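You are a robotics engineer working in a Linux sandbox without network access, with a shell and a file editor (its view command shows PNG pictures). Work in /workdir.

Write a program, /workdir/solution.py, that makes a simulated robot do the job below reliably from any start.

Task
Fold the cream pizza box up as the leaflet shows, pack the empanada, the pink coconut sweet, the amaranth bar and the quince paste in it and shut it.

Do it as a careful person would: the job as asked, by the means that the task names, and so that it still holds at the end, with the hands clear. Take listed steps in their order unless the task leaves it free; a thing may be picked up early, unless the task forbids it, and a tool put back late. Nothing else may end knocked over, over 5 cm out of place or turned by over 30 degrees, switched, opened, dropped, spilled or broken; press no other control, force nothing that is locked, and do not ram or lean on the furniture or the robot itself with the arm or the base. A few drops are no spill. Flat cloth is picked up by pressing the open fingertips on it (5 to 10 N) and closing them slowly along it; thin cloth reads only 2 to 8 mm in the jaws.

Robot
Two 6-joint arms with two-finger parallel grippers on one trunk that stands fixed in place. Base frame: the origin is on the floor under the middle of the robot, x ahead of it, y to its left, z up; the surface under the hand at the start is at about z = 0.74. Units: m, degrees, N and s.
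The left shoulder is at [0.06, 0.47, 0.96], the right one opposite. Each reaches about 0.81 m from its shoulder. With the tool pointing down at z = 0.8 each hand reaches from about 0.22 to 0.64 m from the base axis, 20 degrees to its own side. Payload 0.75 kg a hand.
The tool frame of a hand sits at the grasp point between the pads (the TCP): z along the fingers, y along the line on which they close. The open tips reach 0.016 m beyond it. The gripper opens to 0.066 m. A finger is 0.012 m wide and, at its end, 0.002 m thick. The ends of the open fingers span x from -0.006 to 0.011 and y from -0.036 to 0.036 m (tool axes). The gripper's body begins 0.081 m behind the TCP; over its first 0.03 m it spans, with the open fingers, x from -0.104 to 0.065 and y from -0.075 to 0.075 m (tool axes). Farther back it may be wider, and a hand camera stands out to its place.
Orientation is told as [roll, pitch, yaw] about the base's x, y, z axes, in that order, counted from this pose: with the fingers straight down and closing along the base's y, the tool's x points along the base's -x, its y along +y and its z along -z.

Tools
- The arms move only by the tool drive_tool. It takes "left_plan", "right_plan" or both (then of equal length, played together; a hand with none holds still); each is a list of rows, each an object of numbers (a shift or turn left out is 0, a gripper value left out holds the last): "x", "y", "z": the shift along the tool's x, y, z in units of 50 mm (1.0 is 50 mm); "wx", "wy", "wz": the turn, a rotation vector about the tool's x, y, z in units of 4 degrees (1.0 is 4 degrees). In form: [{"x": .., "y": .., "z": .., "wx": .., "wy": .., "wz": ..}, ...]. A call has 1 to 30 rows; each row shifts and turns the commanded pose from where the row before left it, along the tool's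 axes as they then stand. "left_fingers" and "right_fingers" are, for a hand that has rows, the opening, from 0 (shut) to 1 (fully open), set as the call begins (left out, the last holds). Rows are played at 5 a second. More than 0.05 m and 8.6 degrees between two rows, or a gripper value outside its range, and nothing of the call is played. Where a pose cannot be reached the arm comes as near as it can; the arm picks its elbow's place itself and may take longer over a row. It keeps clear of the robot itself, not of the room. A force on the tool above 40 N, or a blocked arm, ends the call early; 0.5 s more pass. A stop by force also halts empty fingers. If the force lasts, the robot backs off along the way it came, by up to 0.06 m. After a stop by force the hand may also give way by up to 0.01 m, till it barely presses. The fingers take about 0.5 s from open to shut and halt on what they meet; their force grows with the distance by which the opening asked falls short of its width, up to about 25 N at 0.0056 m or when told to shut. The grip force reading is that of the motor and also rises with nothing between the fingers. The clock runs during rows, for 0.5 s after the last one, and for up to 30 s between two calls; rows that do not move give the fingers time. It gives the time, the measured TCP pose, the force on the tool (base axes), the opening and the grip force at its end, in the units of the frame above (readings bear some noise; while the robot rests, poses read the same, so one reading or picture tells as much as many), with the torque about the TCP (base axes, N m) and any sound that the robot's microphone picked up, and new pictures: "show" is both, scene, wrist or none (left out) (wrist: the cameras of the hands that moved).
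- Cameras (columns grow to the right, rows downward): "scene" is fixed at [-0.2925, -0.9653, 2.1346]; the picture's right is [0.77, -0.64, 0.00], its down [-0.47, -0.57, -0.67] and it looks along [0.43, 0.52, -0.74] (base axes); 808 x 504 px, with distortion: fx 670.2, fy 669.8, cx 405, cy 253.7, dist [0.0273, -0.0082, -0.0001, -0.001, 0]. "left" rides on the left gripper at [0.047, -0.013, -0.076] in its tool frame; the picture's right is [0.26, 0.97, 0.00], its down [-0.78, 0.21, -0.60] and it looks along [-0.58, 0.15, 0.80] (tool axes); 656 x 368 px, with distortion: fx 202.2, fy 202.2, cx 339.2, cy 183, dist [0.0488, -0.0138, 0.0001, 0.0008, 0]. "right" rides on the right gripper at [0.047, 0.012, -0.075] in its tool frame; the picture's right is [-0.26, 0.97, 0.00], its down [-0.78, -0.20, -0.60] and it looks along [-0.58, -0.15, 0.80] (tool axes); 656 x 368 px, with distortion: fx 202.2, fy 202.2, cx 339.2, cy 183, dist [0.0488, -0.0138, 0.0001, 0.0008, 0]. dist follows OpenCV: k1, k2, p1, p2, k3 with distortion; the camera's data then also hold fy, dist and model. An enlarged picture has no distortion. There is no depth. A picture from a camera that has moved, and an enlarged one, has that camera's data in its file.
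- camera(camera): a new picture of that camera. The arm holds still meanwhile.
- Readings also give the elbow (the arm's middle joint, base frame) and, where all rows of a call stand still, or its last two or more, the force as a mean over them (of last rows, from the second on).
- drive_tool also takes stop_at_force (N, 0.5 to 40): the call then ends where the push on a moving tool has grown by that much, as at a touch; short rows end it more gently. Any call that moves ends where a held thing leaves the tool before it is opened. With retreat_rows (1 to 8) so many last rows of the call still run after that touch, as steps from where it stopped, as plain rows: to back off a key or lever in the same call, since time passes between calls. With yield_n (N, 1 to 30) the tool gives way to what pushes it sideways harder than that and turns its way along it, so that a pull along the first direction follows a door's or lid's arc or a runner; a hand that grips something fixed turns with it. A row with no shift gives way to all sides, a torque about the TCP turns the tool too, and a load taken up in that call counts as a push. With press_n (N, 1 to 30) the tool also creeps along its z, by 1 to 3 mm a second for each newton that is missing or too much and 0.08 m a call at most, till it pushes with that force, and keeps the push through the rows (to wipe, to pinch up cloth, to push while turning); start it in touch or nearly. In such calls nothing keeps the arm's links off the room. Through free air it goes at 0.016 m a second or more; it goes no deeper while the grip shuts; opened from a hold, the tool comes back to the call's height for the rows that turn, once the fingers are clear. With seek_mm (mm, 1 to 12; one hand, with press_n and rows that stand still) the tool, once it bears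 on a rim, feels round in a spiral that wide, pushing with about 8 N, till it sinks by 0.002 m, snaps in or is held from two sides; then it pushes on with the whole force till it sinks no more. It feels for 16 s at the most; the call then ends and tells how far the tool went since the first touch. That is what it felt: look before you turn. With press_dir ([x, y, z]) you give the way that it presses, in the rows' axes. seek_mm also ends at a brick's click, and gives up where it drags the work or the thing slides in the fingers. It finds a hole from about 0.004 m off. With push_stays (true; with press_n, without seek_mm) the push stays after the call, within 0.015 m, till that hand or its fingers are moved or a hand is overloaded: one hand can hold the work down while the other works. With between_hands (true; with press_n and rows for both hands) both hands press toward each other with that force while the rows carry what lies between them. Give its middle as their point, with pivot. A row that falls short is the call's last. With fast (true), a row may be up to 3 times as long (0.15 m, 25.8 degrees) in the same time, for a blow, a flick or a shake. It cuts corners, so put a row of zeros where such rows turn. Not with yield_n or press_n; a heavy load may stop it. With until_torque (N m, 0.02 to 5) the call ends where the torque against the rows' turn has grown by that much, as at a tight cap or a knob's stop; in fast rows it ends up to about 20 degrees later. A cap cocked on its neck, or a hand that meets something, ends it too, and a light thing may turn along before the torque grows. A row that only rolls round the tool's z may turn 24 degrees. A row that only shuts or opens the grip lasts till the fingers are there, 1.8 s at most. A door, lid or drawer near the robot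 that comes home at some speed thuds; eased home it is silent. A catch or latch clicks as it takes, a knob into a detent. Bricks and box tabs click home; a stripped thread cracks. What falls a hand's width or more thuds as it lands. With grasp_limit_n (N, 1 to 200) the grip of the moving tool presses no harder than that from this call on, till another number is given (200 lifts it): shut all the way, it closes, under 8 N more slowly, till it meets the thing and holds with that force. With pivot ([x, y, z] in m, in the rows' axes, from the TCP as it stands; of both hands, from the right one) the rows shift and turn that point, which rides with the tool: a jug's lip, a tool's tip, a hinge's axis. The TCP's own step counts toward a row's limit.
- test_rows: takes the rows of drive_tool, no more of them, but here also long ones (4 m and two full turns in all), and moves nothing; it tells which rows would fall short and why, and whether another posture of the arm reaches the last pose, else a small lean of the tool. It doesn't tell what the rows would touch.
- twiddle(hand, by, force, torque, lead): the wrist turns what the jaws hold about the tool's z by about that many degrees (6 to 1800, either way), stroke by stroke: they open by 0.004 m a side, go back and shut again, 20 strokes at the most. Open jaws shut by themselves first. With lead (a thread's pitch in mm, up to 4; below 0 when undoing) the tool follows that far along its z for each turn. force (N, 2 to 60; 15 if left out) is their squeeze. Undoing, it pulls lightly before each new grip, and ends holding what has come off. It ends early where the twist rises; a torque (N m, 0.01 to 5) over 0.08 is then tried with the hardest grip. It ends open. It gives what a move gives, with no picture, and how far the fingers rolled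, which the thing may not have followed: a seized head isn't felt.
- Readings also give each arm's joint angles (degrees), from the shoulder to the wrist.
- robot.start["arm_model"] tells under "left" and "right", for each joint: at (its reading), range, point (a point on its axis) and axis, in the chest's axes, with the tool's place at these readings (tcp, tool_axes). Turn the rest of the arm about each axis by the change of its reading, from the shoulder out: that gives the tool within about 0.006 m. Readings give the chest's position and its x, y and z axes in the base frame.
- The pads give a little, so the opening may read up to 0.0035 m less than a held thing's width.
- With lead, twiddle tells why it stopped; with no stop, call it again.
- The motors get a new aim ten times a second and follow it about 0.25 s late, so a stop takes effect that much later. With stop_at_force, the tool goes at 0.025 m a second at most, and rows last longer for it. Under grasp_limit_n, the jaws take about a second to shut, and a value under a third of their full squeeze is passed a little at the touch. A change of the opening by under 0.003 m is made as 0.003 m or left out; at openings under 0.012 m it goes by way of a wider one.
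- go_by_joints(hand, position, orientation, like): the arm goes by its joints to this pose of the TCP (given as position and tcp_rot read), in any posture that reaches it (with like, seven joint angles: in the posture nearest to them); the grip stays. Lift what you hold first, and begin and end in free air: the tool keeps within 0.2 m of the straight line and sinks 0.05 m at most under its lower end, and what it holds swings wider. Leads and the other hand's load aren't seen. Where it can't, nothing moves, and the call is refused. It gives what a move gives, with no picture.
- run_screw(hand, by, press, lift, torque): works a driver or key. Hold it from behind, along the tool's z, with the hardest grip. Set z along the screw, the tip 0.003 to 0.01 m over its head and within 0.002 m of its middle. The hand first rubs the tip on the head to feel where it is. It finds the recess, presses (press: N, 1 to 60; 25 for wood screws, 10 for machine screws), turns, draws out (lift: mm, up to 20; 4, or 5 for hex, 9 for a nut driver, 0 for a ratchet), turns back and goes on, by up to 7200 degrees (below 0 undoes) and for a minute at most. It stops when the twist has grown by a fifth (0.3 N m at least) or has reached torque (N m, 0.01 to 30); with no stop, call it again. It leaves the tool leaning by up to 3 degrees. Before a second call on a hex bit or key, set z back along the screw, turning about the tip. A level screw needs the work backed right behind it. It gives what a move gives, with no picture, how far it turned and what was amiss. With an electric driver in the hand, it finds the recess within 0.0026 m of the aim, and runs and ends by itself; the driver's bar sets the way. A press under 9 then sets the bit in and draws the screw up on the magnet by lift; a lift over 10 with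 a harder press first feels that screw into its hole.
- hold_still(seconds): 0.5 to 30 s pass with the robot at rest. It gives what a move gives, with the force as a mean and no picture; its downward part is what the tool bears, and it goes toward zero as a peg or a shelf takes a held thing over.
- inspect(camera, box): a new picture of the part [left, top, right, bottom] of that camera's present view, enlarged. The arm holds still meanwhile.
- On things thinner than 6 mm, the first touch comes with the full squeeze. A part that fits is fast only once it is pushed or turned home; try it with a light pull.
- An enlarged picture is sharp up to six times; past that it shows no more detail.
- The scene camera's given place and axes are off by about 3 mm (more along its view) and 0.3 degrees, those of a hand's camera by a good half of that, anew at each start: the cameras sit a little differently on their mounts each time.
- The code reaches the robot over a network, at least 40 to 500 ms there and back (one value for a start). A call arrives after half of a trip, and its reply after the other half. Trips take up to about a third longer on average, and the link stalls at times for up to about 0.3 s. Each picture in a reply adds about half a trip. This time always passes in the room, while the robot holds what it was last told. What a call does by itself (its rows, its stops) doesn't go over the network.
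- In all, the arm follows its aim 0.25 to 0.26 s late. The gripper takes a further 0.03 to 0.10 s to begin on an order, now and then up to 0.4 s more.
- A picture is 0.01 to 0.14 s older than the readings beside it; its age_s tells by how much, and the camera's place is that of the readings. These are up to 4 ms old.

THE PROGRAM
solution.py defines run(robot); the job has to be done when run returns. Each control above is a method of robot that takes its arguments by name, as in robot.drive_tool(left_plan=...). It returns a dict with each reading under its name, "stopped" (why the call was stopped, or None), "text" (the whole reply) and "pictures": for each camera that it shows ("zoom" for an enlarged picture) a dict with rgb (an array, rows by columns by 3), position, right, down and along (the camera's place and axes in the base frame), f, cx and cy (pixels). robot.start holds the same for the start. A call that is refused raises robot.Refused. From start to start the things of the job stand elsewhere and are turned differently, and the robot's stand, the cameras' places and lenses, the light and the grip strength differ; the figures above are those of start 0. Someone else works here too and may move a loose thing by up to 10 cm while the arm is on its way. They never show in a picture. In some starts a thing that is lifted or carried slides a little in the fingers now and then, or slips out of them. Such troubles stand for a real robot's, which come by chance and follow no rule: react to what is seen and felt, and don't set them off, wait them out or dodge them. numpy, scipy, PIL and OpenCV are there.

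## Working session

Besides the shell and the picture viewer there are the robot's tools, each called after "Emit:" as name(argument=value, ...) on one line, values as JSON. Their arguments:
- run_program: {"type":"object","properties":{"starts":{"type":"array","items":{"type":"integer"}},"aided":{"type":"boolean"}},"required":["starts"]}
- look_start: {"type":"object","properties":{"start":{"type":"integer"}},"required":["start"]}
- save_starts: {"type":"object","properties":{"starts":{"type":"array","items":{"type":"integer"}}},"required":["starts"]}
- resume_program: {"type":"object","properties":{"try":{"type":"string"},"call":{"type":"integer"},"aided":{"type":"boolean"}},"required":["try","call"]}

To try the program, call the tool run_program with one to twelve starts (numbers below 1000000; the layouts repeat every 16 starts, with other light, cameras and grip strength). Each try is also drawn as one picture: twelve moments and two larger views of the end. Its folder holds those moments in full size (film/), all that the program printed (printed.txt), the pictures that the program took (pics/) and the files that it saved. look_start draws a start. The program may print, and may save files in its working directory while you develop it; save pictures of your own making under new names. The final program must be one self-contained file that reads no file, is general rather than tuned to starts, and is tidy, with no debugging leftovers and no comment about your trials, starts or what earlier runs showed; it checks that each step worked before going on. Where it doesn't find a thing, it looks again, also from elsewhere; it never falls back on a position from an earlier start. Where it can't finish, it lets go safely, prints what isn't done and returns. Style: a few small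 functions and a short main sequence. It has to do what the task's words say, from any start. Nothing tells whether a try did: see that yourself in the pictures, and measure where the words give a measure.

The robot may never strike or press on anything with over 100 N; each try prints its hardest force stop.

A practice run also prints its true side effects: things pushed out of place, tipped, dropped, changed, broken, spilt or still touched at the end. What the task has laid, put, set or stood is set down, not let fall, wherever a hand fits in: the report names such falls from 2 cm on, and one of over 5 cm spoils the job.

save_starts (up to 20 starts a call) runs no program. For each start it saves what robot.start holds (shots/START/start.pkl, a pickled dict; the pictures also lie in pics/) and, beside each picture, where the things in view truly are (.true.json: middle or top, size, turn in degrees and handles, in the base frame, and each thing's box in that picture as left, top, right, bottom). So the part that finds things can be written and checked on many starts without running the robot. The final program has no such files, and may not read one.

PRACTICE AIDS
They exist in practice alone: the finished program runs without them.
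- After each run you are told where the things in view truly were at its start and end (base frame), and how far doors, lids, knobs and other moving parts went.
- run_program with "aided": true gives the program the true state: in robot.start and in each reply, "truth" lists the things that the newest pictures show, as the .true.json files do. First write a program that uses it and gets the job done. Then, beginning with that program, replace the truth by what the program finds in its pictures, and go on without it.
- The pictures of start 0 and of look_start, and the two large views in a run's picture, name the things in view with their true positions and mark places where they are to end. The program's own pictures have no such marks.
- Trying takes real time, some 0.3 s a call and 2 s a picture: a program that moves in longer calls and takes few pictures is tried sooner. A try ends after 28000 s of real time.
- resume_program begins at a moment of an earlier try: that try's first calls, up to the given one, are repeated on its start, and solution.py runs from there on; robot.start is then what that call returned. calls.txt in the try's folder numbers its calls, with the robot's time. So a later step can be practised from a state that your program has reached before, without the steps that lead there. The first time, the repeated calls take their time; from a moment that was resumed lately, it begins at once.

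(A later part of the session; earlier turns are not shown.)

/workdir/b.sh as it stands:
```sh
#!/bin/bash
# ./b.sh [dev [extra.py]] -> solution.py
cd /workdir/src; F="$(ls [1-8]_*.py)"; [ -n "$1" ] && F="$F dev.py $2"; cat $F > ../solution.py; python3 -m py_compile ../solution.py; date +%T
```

```bash
cd /workdir && ls && wc -l src/*.py && python3 dry.py 2>&1 | tail -40 && ./b.sh dev && wc solution.py
```

```text
__pycache__
at.sh
b.sh
dev
dry.py
ed.py
ev.py
fv.py
geo.py
lg.sh
lgs.sh
mk.sh
mont.py
ov.py
pics
rect.py
runs
shots
solution.py
src
start0
tmp
vt.py
  101 src/1_base.py
  186 src/2_arm.py
   46 src/3_view.py
  257 src/4_box.py
  121 src/5_look.py
  404 src/6_fold.py
  163 src/7_food.py
  163 src/8_main.py
  156 src/dev.py
   22 src/x_drag.py
   27 src/x_hold.py
 1646 total
calibrate:43<calibrate_left:18 l -reach=-570
sweep:158<fold_sides:40 l platf=15
sweep:159<fold_sides:40 l platf=13
sweep:173<fold_sides:40 apart=35
crimp:135<fold_front_ears:51 r low=40; r -reach=-572
roll_front:274<fold_front:65 apart=32
roll_front:275<fold_front:65 apart=28
roll_front:277<fold_front:65 r -reach=-566; apart=24
press_front:287<fold_front:66 apart=27
press_front:290<fold_front:66 l platf=19
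press_front:298<fold_front:66 r -reach=-566
hold:45<fold_back_ears:75 r low=43
hold:46<fold_back_ears:75 r low=43
hold:45<fold_lid_panels:87 r low=41
hold:46<fold_lid_panels:87 r low=41
lift_lid:321<open_lid:99 l -reach=-580
lift_lid:323<open_lid:99 l -reach=-567
take:85<pack_one:151<pack:110 r -reach=-571
take:86<pack_one:151<pack:110 r -reach=-570
take:87<pack_one:151<pack:110 r -reach=-568
take:90<pack_one:151<pack:110 r -reach=-567
take:91<pack_one:151<pack:110 r -reach=-567
take:92<pack_one:151<pack:110 r -reach=-567
swing_lid:365<shut:116 l card=1
tuck_lid:385<shut:117 apart=35
moves, rows, looks [480, 3652, 94]
21:20:11
 1597 10397 78158 solution.py
```

```bash
cd /workdir && cat src/1_base.py src/2_arm.py
```

```text
"""Fold the pizza box as its leaflet shows, pack the four sweets in it and shut it.

Lengths are in mm and angles in degrees. A place on the box is (u, v, z): u across it, v from the
front wall toward the lid, z up from the table. The hand cameras first calibrate the arms on the flat
blank and then follow the box and its creases with a model of its panels.
"""
import re
from collections import namedtuple
from contextlib import suppress
from copy import deepcopy

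import cv2
import numpy as np
from scipy.optimize import least_squares
from scipy.spatial.transform import Rotation

X, Y, Z = np.eye(3)
DOWN = np.diag([-1.0, 1.0, -1.0])
TIP = np.array([3.0, 0.0, 16.0])
TABLE = 740.0


class Mishap(Exception):
    """A step did not work out."""


def require(condition, otherwise):
    if not condition:
        raise Mishap(otherwise)


# ---------------------------------------------------------------- poses

def pose(p=(0, 0, 0), R=np.eye(3)):
    T = np.eye(4)
    T[:3, :3], T[:3, 3] = R, p
    return T


def turn(axis, angle=1.0):
    return cv2.Rodrigues(np.radians(np.asarray(axis, float) * angle))[0]


def about(point, axis, angle):
    R = turn(axis, angle)
    return pose(point - R @ point, R)


def rotation(R):
    return np.degrees(Rotation.from_matrix(R).as_rotvec())


def twist(x):
    return pose(x[:3], turn(x[3:6]))


def untwist(T):
    return np.r_[T[:3, 3], rotation(T[:3, :3])]


def inv(T):
    return pose(-T[:3, :3].T @ T[:3, 3], T[:3, :3].T)


def apply(T, points):
    return np.asarray(points) @ T[:3, :3].T + T[:3, 3]


def blend(A, B, share):
    return A @ twist(share * untwist(inv(A) @ B))


def gap(A, B):
    """Distance and angle between two poses."""
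    return np.linalg.norm(untwist(inv(A) @ B).reshape(2, 3), axis=1)


def up(T, height):
    return pose([0, 0, height]) @ T


def on_table(x, y, yaw=0.0):
    return pose([x, y, TABLE], turn(Z, yaw))


def heading(T):
    return np.degrees(np.arctan2(T[1, 0], T[0, 0]))


def cs(angle):
    return np.array([np.cos(np.radians(angle)), np.sin(np.radians(angle))])


def bearing(d):
    return np.degrees(np.arctan2(d[1], d[0]))


def unit(v):
    return v / np.maximum(np.linalg.norm(v, axis=-1, keepdims=True), 1e-9)


# ---------------------------------------------------------------- arms

class Arm:
    """One arm, with its calibration. Poses are where the tool truly is, not where it is read."""

    FRICTION = np.array([0.14, 0.47, 0.47, 0.14, 0.24, 0.15])
    FRICTION_PER_NM = np.array([0, 0.085, 0, 0, 0, 0])
    SAG = np.array([0, -0.1, -0.1, 0, 0, 0])
    SAG_PER_NM = np.array([0, -0.17, -0.05, -0.3, -0.1, 0])
    GIVE_PER_NM = np.array([0.6, 0.23, 0.25, 1.5, 1.0, 1.5])

    def __init__(self, robot, hand):
        self.robot, self.hand, self.other = robot, hand, None
        self.side = 1 if hand == 'left' else -1
        model, chest = robot.start['arm_model'][hand], np.array(robot.start['chest position'])
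        self.used = [i for i, (low, high) in enumerate(model['range']) if high > low]
        self.q0, self.axes = np.array(model['at'])[self.used], unit(np.array(model['axis'])[self.used])
        self.low, self.high = np.array(model['range'])[self.used].T
        self.pivots = 1000 * (np.array(model['point'])[self.used] + chest)
        self.tool = pose(1000 * (model['tcp'] + chest), Rotation.from_matrix(np.array(model['tool_axes']).T).as_matrix())
        self.offsets, self.base, self.mount, self.calibrated = np.zeros(6), np.eye(4), np.eye(4), False
        self.gains = white_balance(robot.start['pictures'][hand]['rgb'])
        self.read(robot.start)
        self.aim, self.sent, self.way, self.heard = self.q, None, np.zeros(6), ''

    def chain(self, q):
        """The tool's pose, and each joint's place and axis."""
        T, pivots, axes = np.eye(4), [], []
        for pivot, axis, angle in zip(self.pivots, self.axes, q - self.q0):
            pivots.append(apply(T, pivot))
            axes.append(T[:3, :3] @ axis)
            T = T @ about(pivot, axis, angle)
        return T @ self.tool, np.array(pivots), np.array(axes)

    def fk(self, q):
        return self.chain(q)[0]

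    def jacobian(self, q):
        T, pivots, axes = self.chain(q)
        return T, np.vstack([np.cross(axes, T[:3, 3] - pivots).T / 1000, axes.T])

    def ik(self, goal, q):
        for _ in range(40):
            T, J = self.jacobian(q)
            error = np.r_[(goal[:3, 3] - T[:3, 3]) / 1000, np.radians(rotation(goal[:3, :3] @ T[:3, :3].T))]
            if np.abs(error).max() < 1e-6:
                break
            step = np.degrees(np.linalg.solve(J.T @ J + 1e-6 * np.eye(6), J.T @ error))
            q = np.clip(q + step * min(1, 17 / np.abs(step).max()), self.low, self.high)
        return q

    def true(self, q):
        return self.base @ self.fk(q + self.offsets)

    def joints(self, T, near=None):
        """Joint readings for a pose, by default in the usual elbow-up posture."""
        if near is None:
            toward = bearing(T[:2, 3] - self.pivots[1, :2])
            spin = (self.side * (heading(-T) - toward) + 180) % 360 - 180
            near = np.array([-self.side * toward, 30, 70, 0, 80, spin])
        q = self.ik(inv(self.base) @ T, near + self.offsets) - self.offsets
        require(gap(self.true(q), T)[0] < 1, f'the {self.hand} hand cannot reach there')
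        return q

    @property
    def T(self):
        return self.true(self.q)

    @property
    def goal(self):
        return self.true(self.aim)

    def tip(self, finger):
        """Where the tip of the finger on the tool's +y (1) or -y (-1) side is."""
        return apply(self.T, TIP + [0, finger * self.width / 2, 0])

    def read(self, reply):
        get = lambda name: np.array(reply[f'{self.hand}_{name}'])
        T = pose(1000 * get('position'), Rotation.from_euler('xyz', get('tcp_rot'), degrees=True).as_matrix() @ DOWN)
        self.q = self.ik(T, get('joint angles')[self.used])
        self.width = 1000 * float(get('grip_width'))

    def call(self, control, **arguments):
        """Use one of the robot's controls; tell why it was stopped, if it was. A stop resets both hands' commands."""
        try:
            reply = getattr(self.robot, control)(**arguments)
        except self.robot.Refused as refusal:
            self.sent = None
            raise Mishap(f'a move of the {self.hand} hand was refused') from refusal
        self.read(reply)
        self.other.read(reply)
        self.heard += ' '.join(re.findall('heard.*', reply['text']))
        stopped = reply['stopped'] or ''
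        if stopped:
            self.sent = self.other.sent = None
        return stopped

    def send(self, T):
        """Set the commanded pose outright."""
        like = np.zeros(7)
        like[self.used] = self.ik(T, self.q)
        angles = Rotation.from_matrix(T[:3, :3] @ DOWN).as_euler('xyz', degrees=True)
        self.sent = None
        for _ in range(4):
            if not self.call('go_by_joints', hand=self.hand, position=(T[:3, 3] / 1000).tolist(),
                             orientation=angles.tolist(), like=like.tolist()):
                self.sent = T
                return
        raise Mishap(f'the {self.hand} hand is blocked')

    def torques(self, q):
        """What the arm's own weight asks of each joint, in N m."""
        T, pivots, axes = self.chain(q)
        centres = np.vstack([(pivots[1:5] + pivots[2:]) / 2, apply(T, [-15, 0, -110])])
        weights = np.outer([0.8, 0.4, 0.4, 0.2, 0.7], -9.81 * Z)
        return np.array([np.cross(centres - pivots[j], weights)[max(j - 1, 0):].sum(0) @ axes[j] for j in range(6)]) / 1000

    def lead(self, q, push):
        """The command that brings the soft joints to q, pushing with a force there."""
        self.way = np.clip(self.way + (q - self.aim) / 0.06, -1, 1)
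        self.aim, torques = q, self.torques(q)
        ahead = self.way * (self.FRICTION + self.FRICTION_PER_NM * np.abs(torques))
        if push is not None:
            J = self.jacobian(q)[1]
            upward = np.linalg.lstsq(J.T, ahead / self.GIVE_PER_NM, rcond=None)[0][2]
            ahead = ahead + self.GIVE_PER_NM * (J[:3].T @ (push - 0.6 * upward * Z))
        return self.fk(q + ahead + self.SAG + self.SAG_PER_NM * torques)

    def move(self, path, step=25, rate=6, grip=None, limit=None, push=None, rest=0):
        """Pass through the poses in rows of at most step mm and rate degrees, then rest for some rows."""
        if self.sent is None:
            self.aim, self.way = self.q, np.zeros(6)
            self.send(self.lead(self.q, None))
        last, aim, joints = self.goal, self.aim, []
        for goal in path if isinstance(path, list) else [path]:
            count = max(1, int(np.ceil((gap(last, goal) / [step, rate]).max() - 1e-6)))
            for i in range(count):
                aim = self.joints(blend(last, goal, (i + 1) / count), aim)
                joints.append(aim)
            last = goal
        commands = [self.sent]
        for q in joints:
            T = self.lead(q, push)
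            commands.append(blend(commands[-1], T, 1 / max(1, *gap(commands[-1], T) / [48, 8.3])))
        options = {} if grip is None else {f'{self.hand}_fingers': float(np.clip(grip / 66, 0, 1))}
        if limit is not None:
            options['grasp_limit_n'] = limit
        self.play(commands[1:] + commands[-1:] * rest, options)

    def play(self, commands, options):
        while commands:
            batch = commands[:30]
            steps = [untwist(inv(A) @ B) / [50, 50, 50, 4, 4, 4] for A, B in zip([self.sent] + batch, batch)]
            rows = [dict(zip(('x', 'y', 'z', 'wx', 'wy', 'wz'), step.tolist())) for step in steps]
            others = self.other.sent
            stopped = self.call('drive_tool', **{f'{self.hand}_plan': rows}, **options)
            require(not stopped or 'left the tool' in stopped, f'the {self.hand} hand met something')
            self.sent = batch[-1]
            if stopped:
                row = re.search(r'row (\d+)', stopped)
                batch = batch[:max(int(row[1]), 1)] if row else batch
                if others is not None:
                    self.other.send(others)
                self.send(batch[-1])
            commands = commands[len(batch):]

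    def travel(self, T, height=120, **options):
        """Rise till the tool is that high over the table, cross over and come down to T."""
        if gap(self.T, self.goal)[0] > 12:
            self.sent, self.aim = None, self.q
        start, end = (up(P, max(TABLE + height - P[2, 3], 0)) for P in (self.goal, T))
        first = self.joints(start, self.aim)
        last = self.joints(end)
        if start[2, 3] > self.goal[2, 3] + 1 and options:
            self.move(start)
        count = int(np.ceil(max(np.abs(last - first).max() / 10, 1)))
        self.move([self.true(q) for q in np.linspace(first, last, count + 1)] + [T], step=30, rate=7, **options)

    def wait(self, seconds):
        require(not self.call('hold_still', seconds=seconds), 'a hand is pressing too hard')

    def view(self):
        picture = self.robot.camera(camera=self.hand)['pictures'][self.hand]
        return View(picture, self.gains, self.T @ inv(self.fk(self.q)), self.mount)
```

```bash
cd /workdir && cat src/3_view.py src/4_box.py src/5_look.py
```

```text
# ---------------------------------------------------------------- pictures

WOOD = np.array([1.0, 0.77, 0.585])


def white_balance(rgb):
    """Gains that give the wooden table its standard colour."""
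    r, g, b = rgb.astype(float).transpose(2, 0, 1)
    wood = (r > 90) & (r < 245) & (g > 0.62 * r) & (b < 0.7 * r)
    return WOOD / np.median(rgb[wood] / r[wood, None], axis=0) if wood.sum() > 500 else np.ones(3)


class View:
    """A picture, with its camera's corrected pose and a measure of how much each pixel looks like card."""

    def __init__(self, picture, gains, correction=np.eye(4), mount=np.eye(4)):
        axes = Rotation.from_matrix(np.array([picture[k] for k in ('right', 'down', 'along')]).T).as_matrix()
        self.read = pose(1000 * np.array(picture['position']), axes)
        self.T = correction @ self.read @ mount
        self.focal = np.array([picture['f'], picture.get('fy', picture['f'])])
        self.centre = np.array([picture['cx'], picture['cy']])
        self.distortion = picture.get('dist', np.zeros(5))
        self.rgb = cv2.GaussianBlur((picture['rgb'] * gains).astype(np.float32), (0, 0), 0.6)
        red, blue = self.rgb[..., 0], self.rgb[..., 2]
        self.card = blue - 0.5 * red
        self.light = cv2.GaussianBlur(red, (0, 0), 4) + 20
        robot = (red < np.where(blue > 0.72 * red, 0.42, 0.3) * np.percentile(red, 95)).astype(np.uint8)
        robot = cv2.morphologyEx(robot, cv2.MORPH_OPEN, np.ones((5, 5)))
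        self.clear = 1 - cv2.dilate(robot, np.ones((7, 7))).astype(np.float32)

    def project(self, points):
        local = apply(inv(self.T), points)
        x, y = np.moveaxis(local[..., :2] / np.maximum(local[..., 2:], 1), -1, 0)
        k1, k2, p1, p2 = self.distortion[:4]
        r = np.minimum(x * x + y * y, 4.5)
        scale = 1 + k1 * r + k2 * r * r
        x, y = x * scale + 2 * p1 * x * y + p2 * (r + 2 * x * x), y * scale + 2 * p2 * x * y + p1 * (r + 2 * y * y)
        return np.stack([x, y], -1) * self.focal + self.centre

    @staticmethod
    def sample(image, pixels):
        flat = np.clip(pixels, -9, 9999).reshape(-1, pixels.shape[-2], 2).astype(np.float32)
        values = cv2.remap(image, flat, None, cv2.INTER_LINEAR) if len(flat) else np.zeros(0)
        return values.reshape(pixels.shape[:-1] + image.shape[2:])


# ---------------------------------------------------------------- the box

def mirrored(half):
    return half + [(-u, v) for u, v in reversed(half)]


def list_panels():
    """Each panel of the flat blank: its parent, a point on its crease, its outward bearing and its outline."""
    panels = {
        'floor': (None, (0, 0), 0, mirrored([(81.5, -86.5), (81.5, 86.7)])),
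        'front wall': ('floor', (0, -86.5), -90, mirrored([(82.6, -135.6), (82.6, -86.5)])),
        'wall top': ('front wall', (0, -135.6), -90, mirrored([(78.7, -142.4), (78.7, -135.6)])),
        'inner wall': ('wall top', (0, -142.4), -90, mirrored(
            [(28, -190.8), (28, -193.8), (61, -193.8), (61, -190.8), (75.5, -190.8), (78.7, -142.4)])),
        'back wall': ('floor', (0, 86.7), 90, mirrored([(81.5, 86.7), (81.5, 135.6)])),
        'lid': ('back wall', (0, 135.6), 90, mirrored([(77.3, 135.6), (77.3, 299)])),
        'flap': ('lid', (0, 299), 90, mirrored([(72.3, 299), (60.9, 339.2)])),
    }
    for name, s in (('left', -1), ('right', 1)):
        out, side = 90 - 90 * s, f'{name} side'
        placed = lambda outline: [(s * u, v) for u, v in outline[::s]]
        panels[side] = ('floor', (s * 81.5, 0), out, placed([(81.5, -83.2), (130.7, -83.2), (130.7, 83.2), (81.5, 83.2)]))
        panels[f'{name} front ear'] = (side, (s * 106, -83.2), -90, placed(
            [(84.5, -83.2), (84.5, -144.2), (118.6, -144.2), (128.7, -123.5), (128.7, -83.2)]))
        panels[f'{name} back ear'] = (side, (s * 106, 83.2), 90, placed(
            [(84.5, 83.2), (128.7, 83.2), (128.7, 119), (118.6, 138.6), (84.5, 138.6)]))
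        panels[f'{name} wing'] = ('lid', (s * 77.3, 217), out, placed(
            [(77.3, 140.2), (88, 143.8), (98, 152.2), (109, 168), (118, 186), (118, 275), (77.3, 291.5)]))
    return panels


PANELS = list_panels()
NAMES = list(PANELS)
PARENTS = [NAMES.index(parent) if parent else -1 for parent, *_ in PANELS.values()]
CREASES = [(np.r_[point, 1.5], np.cross(np.r_[cs(out), 0], Z)) for _, point, out, _ in PANELS.values()]


def draw_blank():
    blank = np.full((1400, 1400), -1, np.int16)
    for i, (*_, outline) in enumerate(PANELS.values()):
        cv2.fillPoly(blank, [np.round(2 * np.array(outline) + 700).astype(np.int32)], i)
    return blank


BLANK = draw_blank()


def panel_at(points):
    """Which panel holds these points of the flat blank; -1 for none."""
    cells = np.clip(np.round(2 * points[..., :2] + 700), 0, 1399).astype(int)
    return BLANK[cells[..., 1], cells[..., 0]]


def list_edges():
    """Short pieces of the outlines: panel, middle, half the piece, outward normal, and the crease it lies on or 0."""
    edges = []
    for i, (*_, outline) in enumerate(PANELS.values()):
        corners = np.c_[outline, np.full(len(outline), 1.5)]
        for a, b in zip(corners, np.roll(corners, -1, axis=0)):
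            count, out = round(np.linalg.norm(b - a) / 11), np.cross(unit(b - a), Z)
            for k in range(count):
                middle = a + (b - a) * (k + 0.5) / count
                j = panel_at(middle + 1.2 * out)
                crease = max(i, j) if j >= 0 and PARENTS[max(i, j)] == min(i, j) else 0
                edges.append((i, middle, (b - a) / count / 2, out, crease))
    return [np.array(column) for column in zip(*edges)]


EDGES = list_edges()


OFFSETS = np.arange(-40, 40.1, 0.5)
Fit = namedtuple('Fit', 'score found spread support')


class Box:
    """What is believed about the box: its pose, each crease's angle, the doubt about that angle,
    its slack, by which it may change between two looks, and which panels are being worked on."""

    def __init__(self, T):
        self.T, self.angles, self.working = T, np.zeros(len(NAMES)), []
        self.doubts, self.slacks = np.full(len(NAMES), 0.3), np.zeros(len(NAMES))

    def __getitem__(self, name):
        return self.angles[NAMES.index(name)]

    def copy(self):
        return deepcopy(self)

    def adopt(self, other):
        self.T, self.angles, self.doubts = on_table(*other.T[:2, 3], heading(other.T)), other.angles, other.doubts

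    def expect(self, name, angle=None, doubt=10, slack=2):
        i = NAMES.index(name)
        self.angles[i], self.doubts[i], self.slacks[i] = self.angles[i] if angle is None else angle, doubt, slack

    def frames(self):
        """For each panel, the pose that takes its points from the flat blank to where they are."""
        frames = [self.T]
        for parent, crease, angle in zip(PARENTS[1:], CREASES[1:], self.angles[1:]):
            frames.append(frames[parent] @ about(*crease, angle))
        return np.array(frames)

    def depths(self, eye, rays):
        """How far each ray from the eye goes till it meets each panel."""
        depths = []
        for i, frame in enumerate(self.frames()):
            start, along = apply(inv(frame), eye), rays @ frame[:3, :3]
            depth = (1.5 - start[2]) / np.where(np.abs(along[:, 2]) < 1e-6, 1e-6, along[:, 2])
            depths.append(np.where((depth > 0) & (panel_at(start + depth[:, None] * along) == i), depth, np.inf))
        return np.array(depths).T

    def outline(self, eye):
        """The pieces of edge seen from the eye: panel, middle, half the piece, outward direction, and
        whether card gives way to something else there (1), the reverse (-1), or only the shade changes (0)."""
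        panel, middle, half, out, crease = EDGES
        frames = self.frames()[panel]
        half, out = (np.einsum('nij,nj->ni', frames[:, :3, :3], v) for v in (half, out))
        middle = np.einsum('nij,nj->ni', frames[:, :3, :3], middle) + frames[:, :3, 3]
        ray = unit(middle - eye)
        slant = -(ray * frames[:, :3, 2]).sum(1)
        facing = np.sign(slant)[:, None] * frames[:, :3, 2]
        cut = (crease == 0) & ((ray * out).sum(1) < -0.25)
        across = unit(np.cross(half, ray))
        across *= np.sign((across * (out - cut[:, None] * facing)).sum(1))[:, None]
        inset = np.where((crease > 0) & (slant > 0), 1.5 * np.tan(np.radians(self.angles[crease].clip(0, 110)) / 2), 0)
        near = middle + 1.5 * facing - inset[:, None] * out
        others = np.arange(len(NAMES)) != panel[:, None]
        front = np.where(others, self.depths(eye, unit(near - eye)), np.inf).min(1)
        seen = front > np.linalg.norm(near - eye, axis=1) - 1
        backed = np.isfinite(np.where(others, self.depths(eye, unit(middle + 3.5 * across - eye)), np.inf).min(1))
        faces = seen & (cut | (np.abs(slant) > 0.15)) & ((crease == 0) | (self.angles[crease] > 35))
        rims = seen & cut & backed & (self.angles[panel] > 10)
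        kind = np.where(cut | ~backed, 1, 0)
        return [np.concatenate([a[faces], b[rims]]) for a, b in zip(
            (panel, near, half, across, kind), (panel, middle - 1.5 * facing, half, across, -kind))]

    def motions(self, panel, points):
        """How points on the panels move per mm or degree of the pose and of each crease."""
        frames, motions = self.frames(), np.zeros((len(panel), 6 + len(NAMES), 3))
        motions[:, :3] = self.T[:3, :3].T
        motions[:, 3:6] = np.radians(np.cross(self.T[:3, :3].T, (points - self.T[:3, 3])[:, None]))
        while panel.any():
            for i in set(panel) - {0}:
                pivot, axis = apply(frames[i], CREASES[i][0]), frames[i][:3, :3] @ CREASES[i][1]
                motions[panel == i, 6 + i] = np.radians(np.cross(axis, points[panel == i] - pivot))
            panel = np.take(PARENTS, panel).clip(0)
        return motions

    def evidence(self, view):
        """For each piece of edge in view: the log odds of its lying at each offset across itself, how the
        offset changes with the pose and the angles, its panel and its kind."""
        pieces = self.outline(view.T[:3, 3])
        pixel = view.project(pieces[1])
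        along = view.project(pieces[1] + pieces[2]) - pixel
        keep = (np.abs(pixel / view.rgb.shape[1::-1] - 0.5) < 0.53).all(1) & (np.linalg.norm(along, axis=1) > 1.2)
        keep &= apply(inv(view.T), pieces[1])[:, 2] > 25
        panel, middle, _, across, kind, pixel, along = (a[keep] for a in (*pieces, pixel, along))
        normal = unit(along[:, ::-1] * [1, -1])
        normal *= np.sign(((view.project(middle + across) - pixel) * normal).sum(1))[:, None]
        spots = (pixel[:, None, None] + np.linspace(-0.8, 0.8, 5)[:, None, None] * along[:, None, None]
                 + OFFSETS[:, None] * normal[:, None, None])
        reach = 1.1 * normal[:, None, None]
        step = (view.sample(view.card, spots - reach) - view.sample(view.card, spots + reach)).mean(1)
        step /= view.sample(view.light, spots).mean(1) + 1
        step = np.where(kind[:, None] == 0, 0.6 * np.abs(step), kind[:, None] * step)
        odds = np.log(0.4 + (np.maximum(step, 0) / 0.045) ** 2) * np.where(kind == 0, 0.4, 1)[:, None]
        odds *= view.sample(view.clear, spots).min(1) > 0.99
        moved = view.project(middle[:, None] + 0.1 * self.motions(panel, middle)) - pixel[:, None]
        return odds, (moved * normal[:, None]).sum(2) / 0.1, panel, kind

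    def track(self, views, play, blurs=(1, 0.4, 0.1)):
        """Fit the pose, which may be off by play (three shifts, three turns), and the angles to pictures."""
        doubts, change = np.r_[play, self.doubts], np.zeros(6 + len(NAMES))
        for blur in blurs:
            odds, slopes, panel, kind = (np.concatenate(a) for a in zip(*[self.evidence(view) for view in views]))
            if len(odds) < 8:
                return Fit(-99, 0, np.diag(np.square(play)), np.zeros(len(NAMES)))
            step = scan(odds, slopes, -change, doubts, blur)
            step, weights, information = polish(odds, slopes, -change, doubts, blur, step)
            self.T, self.angles, change = self.T @ twist(step), self.angles + step[6:], change + step
        spread, at = np.linalg.inv(information), odds[np.arange(len(odds)), cell(slopes @ step)]
        self.doubts = np.sqrt(np.diag(spread))[6:]
        counted = (at != 0) & (kind != 0)
        hits, pieces = (np.bincount(panel[counted], w[counted], len(NAMES)) for w in (weights > 0.25, np.ones(len(at))))
        score = rate(odds, slopes, step[None], np.ones(len(odds)))[0] - surprise(change, doubts)
        return Fit(score, hits.sum() / (pieces.sum() + 4), spread[:6, :6], hits / (pieces + 2))

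    def searched(self, view, reach, turns):
        """A copy, moved to where its silhouette best fits the card seen on the table."""
        def grid(half):
            steps = np.arange(-half, half + 1, 4.0)
            return np.stack([*np.meshgrid(steps, steps), np.zeros((len(steps),) * 2)], -1)

        eye, size = view.T[:3, 3], 400
        ground = grid(size) + self.T[:3, 3]
        shape = np.isfinite(self.depths(eye, unit(ground.reshape(-1, 3) - eye))).any(1).reshape(ground.shape[:2])
        around = cv2.dilate(shape.astype(np.uint8), np.ones((13, 13))) - shape
        template = (shape / shape.sum() - around / around.sum()).astype(np.float32)
        like_card = np.clip((view.card / view.light - 0.17) / 0.08, -1, 1) * view.clear
        ground = grid(size + reach) + self.T[:3, 3]
        table = view.sample(like_card, view.project(ground)) * (apply(inv(view.T), ground)[..., 2] > 25)
        fits = []
        for yaw in range(-turns, turns + 1, 3):
            turned = cv2.warpAffine(template, cv2.getRotationMatrix2D((size / 4, size / 4), -yaw, 1), template.shape)
            _, best, _, cell = cv2.minMaxLoc(cv2.matchTemplate(table, turned, cv2.TM_CCORR))
            fits.append((best, yaw, *(self.T[:2, 3] + 4 * np.array(cell) - reach)))
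        _, yaw, x, y = max(fits)
        moved = self.copy()
        moved.T = on_table(x, y, heading(self.T) + yaw)
        return moved


def cell(offsets):
    return np.clip(np.round((offsets - OFFSETS[0]) * 2), 0, len(OFFSETS) - 1).astype(int)


def surprise(change, doubts):
    return 3 * np.log1p((change / doubts) ** 2 / 5).sum(-1)


def rate(odds, slopes, trials, widths):
    """How well trial changes of state lay the edges where the picture has them, each edge blurred by a width."""
    rows, levels = np.arange(len(odds)), 0.9 * 1.5 ** np.arange(7)
    blurred = np.array([cv2.GaussianBlur(np.exp(odds), (0, 1), 2 * level) for level in levels])
    table = np.log(blurred[np.abs(np.log(widths[:, None] / levels)).argmin(1), rows]).clip(None, 2.2)
    table[:, [0, -1]] = 0
    return 0.5 * table[rows, cell(trials @ slopes.T)].sum(1)


def scan(odds, slopes, prior, doubts, blur):
    """Try out places on the table, then each crease's angle in turn, allowing for what is not settled yet."""
    change, loose = np.zeros(len(doubts)), doubts * blur
    creases = [[i] for i in range(6, len(doubts)) if np.abs(slopes[:, i] * doubts[i]).max() > 1]
    for group in [[0, 1, 5]] + creases:
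        grid = np.stack(np.meshgrid(*[np.linspace(-3, 3, 91 if len(group) == 1 else 21)] * len(group)), -1)
        trials = np.tile(change, (grid.size // len(group), 1))
        trials[:, group] += grid.reshape(-1, len(group)) * doubts[group] * max(blur, 0.4)
        loose[group] *= 0.12
        widths = np.sqrt(((slopes * loose) ** 2).sum(1) + 0.8)
        change = trials[(rate(odds, slopes, trials, widths) - surprise(trials - prior, doubts)).argmax()]
    return change


def polish(odds, slopes, prior, doubts, blur, change):
    """Settle all of the state together on the nearest edges. Also gives each edge's weight and the information."""
    tilt = np.linalg.norm((slopes * doubts * blur)[:, 2:5], axis=1)
    for share in (1, 0.7, 0.5, 0.3, 0.2, 0.1, 0, 0):
        width, miss = (1 + share * (1.5 + tilt))[:, None], OFFSETS - (slopes @ change)[:, None]
        belief = (np.exp(odds) - 1.2).clip(0, 400) * np.exp(-0.5 * (miss / width) ** 2) / (5 * width)
        belief /= belief.sum(1, keepdims=True) + 1.5
        information = slopes.T @ (slopes * belief.sum(1)[:, None]) / 2 + np.diag(doubts ** -2.0)
        pull = slopes.T @ (belief * miss).sum(1) / 2 + (prior - change) / doubts ** 2
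        change = change + np.linalg.solve(information, pull)
    return change, belief.sum(1), information


# ---------------------------------------------------------------- looking

# Postures for calibration, as arguments of post(): spread so that every joint's error shows.
STANCES = {
    'left': [(390, 20, 140, 135, 35, 90), (370, 180, 140, 45, 40, 60), (400, 190, 110, 45, 40, 30),
             (300, 320, 80, 90, 40, 30), (370, 120, 110, -135, 35, 30), (370, 230, 80, 135, 15, -30),
             (410, 250, 80, 0, 35, -60), (420, 290, 140, 90, 40, -90), (300, 140, 80, -90, 40, -90)],
    'right': [(360, 90, 140, -90, 40, -90), (360, -40, 80, -45, 40, 0), (390, -200, 110, -90, 40, 30),
              (340, -20, 80, 135, 15, 30), (420, 10, 110, -135, 35, 60), (430, 70, 80, -90, 40, 60),
              (360, 0, 140, -45, 40, 60), (300, -60, 80, 0, 25, 90), (430, -60, 80, 180, 35, 90)]}


def post(T, u, v, z, toward, lean, look=None):
    """Tool pose with the middle between the tips at (u, v, z) of T, the wrist leaning toward one bearing
    and the camera looking toward another, by default the same."""
    R = turn(Z, toward) @ turn(Y, lean) @ turn(Z, 0 if look is None else look - toward) @ DOWN
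    return T @ pose(np.array([u, v, z + 6 * np.sin(np.radians(lean))]) - R @ TIP, R)


def park(arm):
    """Move a hand out of the other's way, with its camera on the working place."""
    arm.travel(post(on_table(320, 20 + 270 * arm.side), 0, 0, 240, 100 * arm.side, 30, -70 * arm.side), grip=66)


def sight(arm, box, anywhere):
    """The joints, the camera in the tool's frame, and the flat blank in the camera's with its spread."""
    view = arm.view()
    seen = box.searched(view, *((240, 180) if anywhere else (60, 12)))
    seen.track([view], [8, 8, 8, 3, 3, 3])
    fit = seen.track([view], [3, 3, 3, 1, 1, 1])
    if fit.found < 0.6 or np.trace(fit.spread[:3, :3]) > 8:
        return None
    if anywhere:
        box.adopt(seen)
    return arm.q, inv(arm.fk(arm.q)) @ view.read, inv(view.T) @ seen.T, fit.spread


def calibrate(arm, box, play, least=6):
    """Find the arm's joint offsets, its base and its camera's seat from pictures of the flat blank,
    whose place is known to within play."""
    arm.offsets, arm.base, arm.mount, arm.calibrated, sights = np.zeros(6), np.eye(4), np.eye(4), False, []
    for stance in STANCES[arm.hand]:
        arm.travel(post(on_table(0, 0), *stance), 100, grip=66)
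        sights += filter(None, [sight(arm, box, not sights and play > 5)])
    require(len(sights) >= least, f'the {arm.hand} camera does not make out the blank')
    shoulder, start = pose(arm.pivots[1]), box.T
    doubts = np.r_[[3] * 6, 5, 5, 5, 0.35, 0.35, 0.35, 1.5, 1.5, 1.5, 0.2, 0.2, 0.2, play, play, play / 4]
    floor = np.diag([0.25, 0.25, 0.25, 0.07, 0.07, 0.07]) ** 2

    def misfit(x):
        arm.offsets, arm.base, arm.mount = x[:6], shoulder @ twist(x[6:12]) @ inv(shoulder), twist(x[12:18])
        box.T = start @ pose([x[18], x[19], 0], turn(Z, x[20]))
        errors = [np.linalg.solve(np.linalg.cholesky(spread + floor),
                                  untwist(inv(arm.true(q) @ camera @ arm.mount @ blank) @ box.T))
                  for q, camera, blank, spread in sights]
        return np.concatenate(errors + [x / doubts])

    x = np.zeros(len(doubts))
    for loss in ('soft_l1', 'cauchy'):
        x = least_squares(misfit, x, x_scale=doubts, loss=loss).x
    errors = np.sqrt((misfit(x)[:-len(doubts)].reshape(-1, 6) ** 2).mean(1))
    require((errors < 2).sum() >= least, f'the pictures of the {arm.hand} camera do not agree')
    arm.calibrated = True


def look(arm, box):
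    """Bring the belief about the box up to date with both hand cameras; tell whether it was found."""
    def fitted(start, shift, blurs=(1, 0.4, 0.1), cost=0):
        seen = start.copy()
        fit = seen.track(views, [shift, shift, 0.8, 0.2, 0.2, shift / 3], blurs)
        return fit.score - cost, fit, seen

    views, prior = [each.view() for each in (arm, arm.other) if each.calibrated], box.copy()
    prior.doubts = np.minimum(np.hypot(box.doubts, box.slacks), np.maximum(box.doubts, 5.5))
    best = lambda results: max(results, key=lambda result: result[0])
    score, fit, seen = best([fitted(prior, 2.5), fitted(prior, 8, cost=2)])
    if fit.found < 0.5:
        moved = [prior.searched(view, 120, 36) for view in views]
        score, fit, seen = best([(score, fit, seen)] + [fitted(start, 8, cost=12) for start in moved])
    for i in [i for i in map(NAMES.index, box.working) if box.doubts[i] >= 6 and fit.support[i] < 0.35]:
        results, start = [(score, fit, seen)], seen.copy()
        start.doubts = prior.doubts.copy()
        for start.angles[i] in np.arange(0, min(box.angles[i] + 80, 170), 18):
            start.doubts[i] = 7
            results.append(fitted(start, 2, (1, 0.2), cost=4))
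        score, fit, seen = best(results)
    LAST[:] = [fit]
    if fit.found > 0.35:
        box.adopt(seen)
    return fit.found > 0.35


LAST = []
def find(arm, box):
    """Look for the box from high up, from several places."""
    for name in box.working:
        box.expect(name, doubt=12)
    for x, y, toward, lean, looking in ((350, 120, 120, 15, -20), (330, 200, 90, 25, -60), (300, 50, 160, 20, 30)):
        arm.travel(post(on_table(x, 20 + y * arm.side), 0, 0, 240, toward * arm.side, lean, looking * arm.side), 240, grip=66)
        if look(arm, box):
            return
    raise Mishap('the box cannot be found')


def approach(arm, box, goal, height=110, **options):
    """Go to goal() from above, having seen from there that the box is still in its place."""
    for _ in range(3):
        T = goal()
        arm.travel(up(T, max(TABLE + height - T[2, 3], 0)), height, **options)
        require(look(arm, box), 'the box is not where it was')
        if gap(T, goal())[0] < 15:
            return arm.move(goal())
    raise Mishap('the box does not keep its place')


def inspect(arm, box, height=110):
    """Rise and see what has come of the work."""
    arm.move(up(arm.goal, max(TABLE + height - arm.goal[2, 3], 0)))
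    require(look(arm, box), 'the box is not where it was')
```

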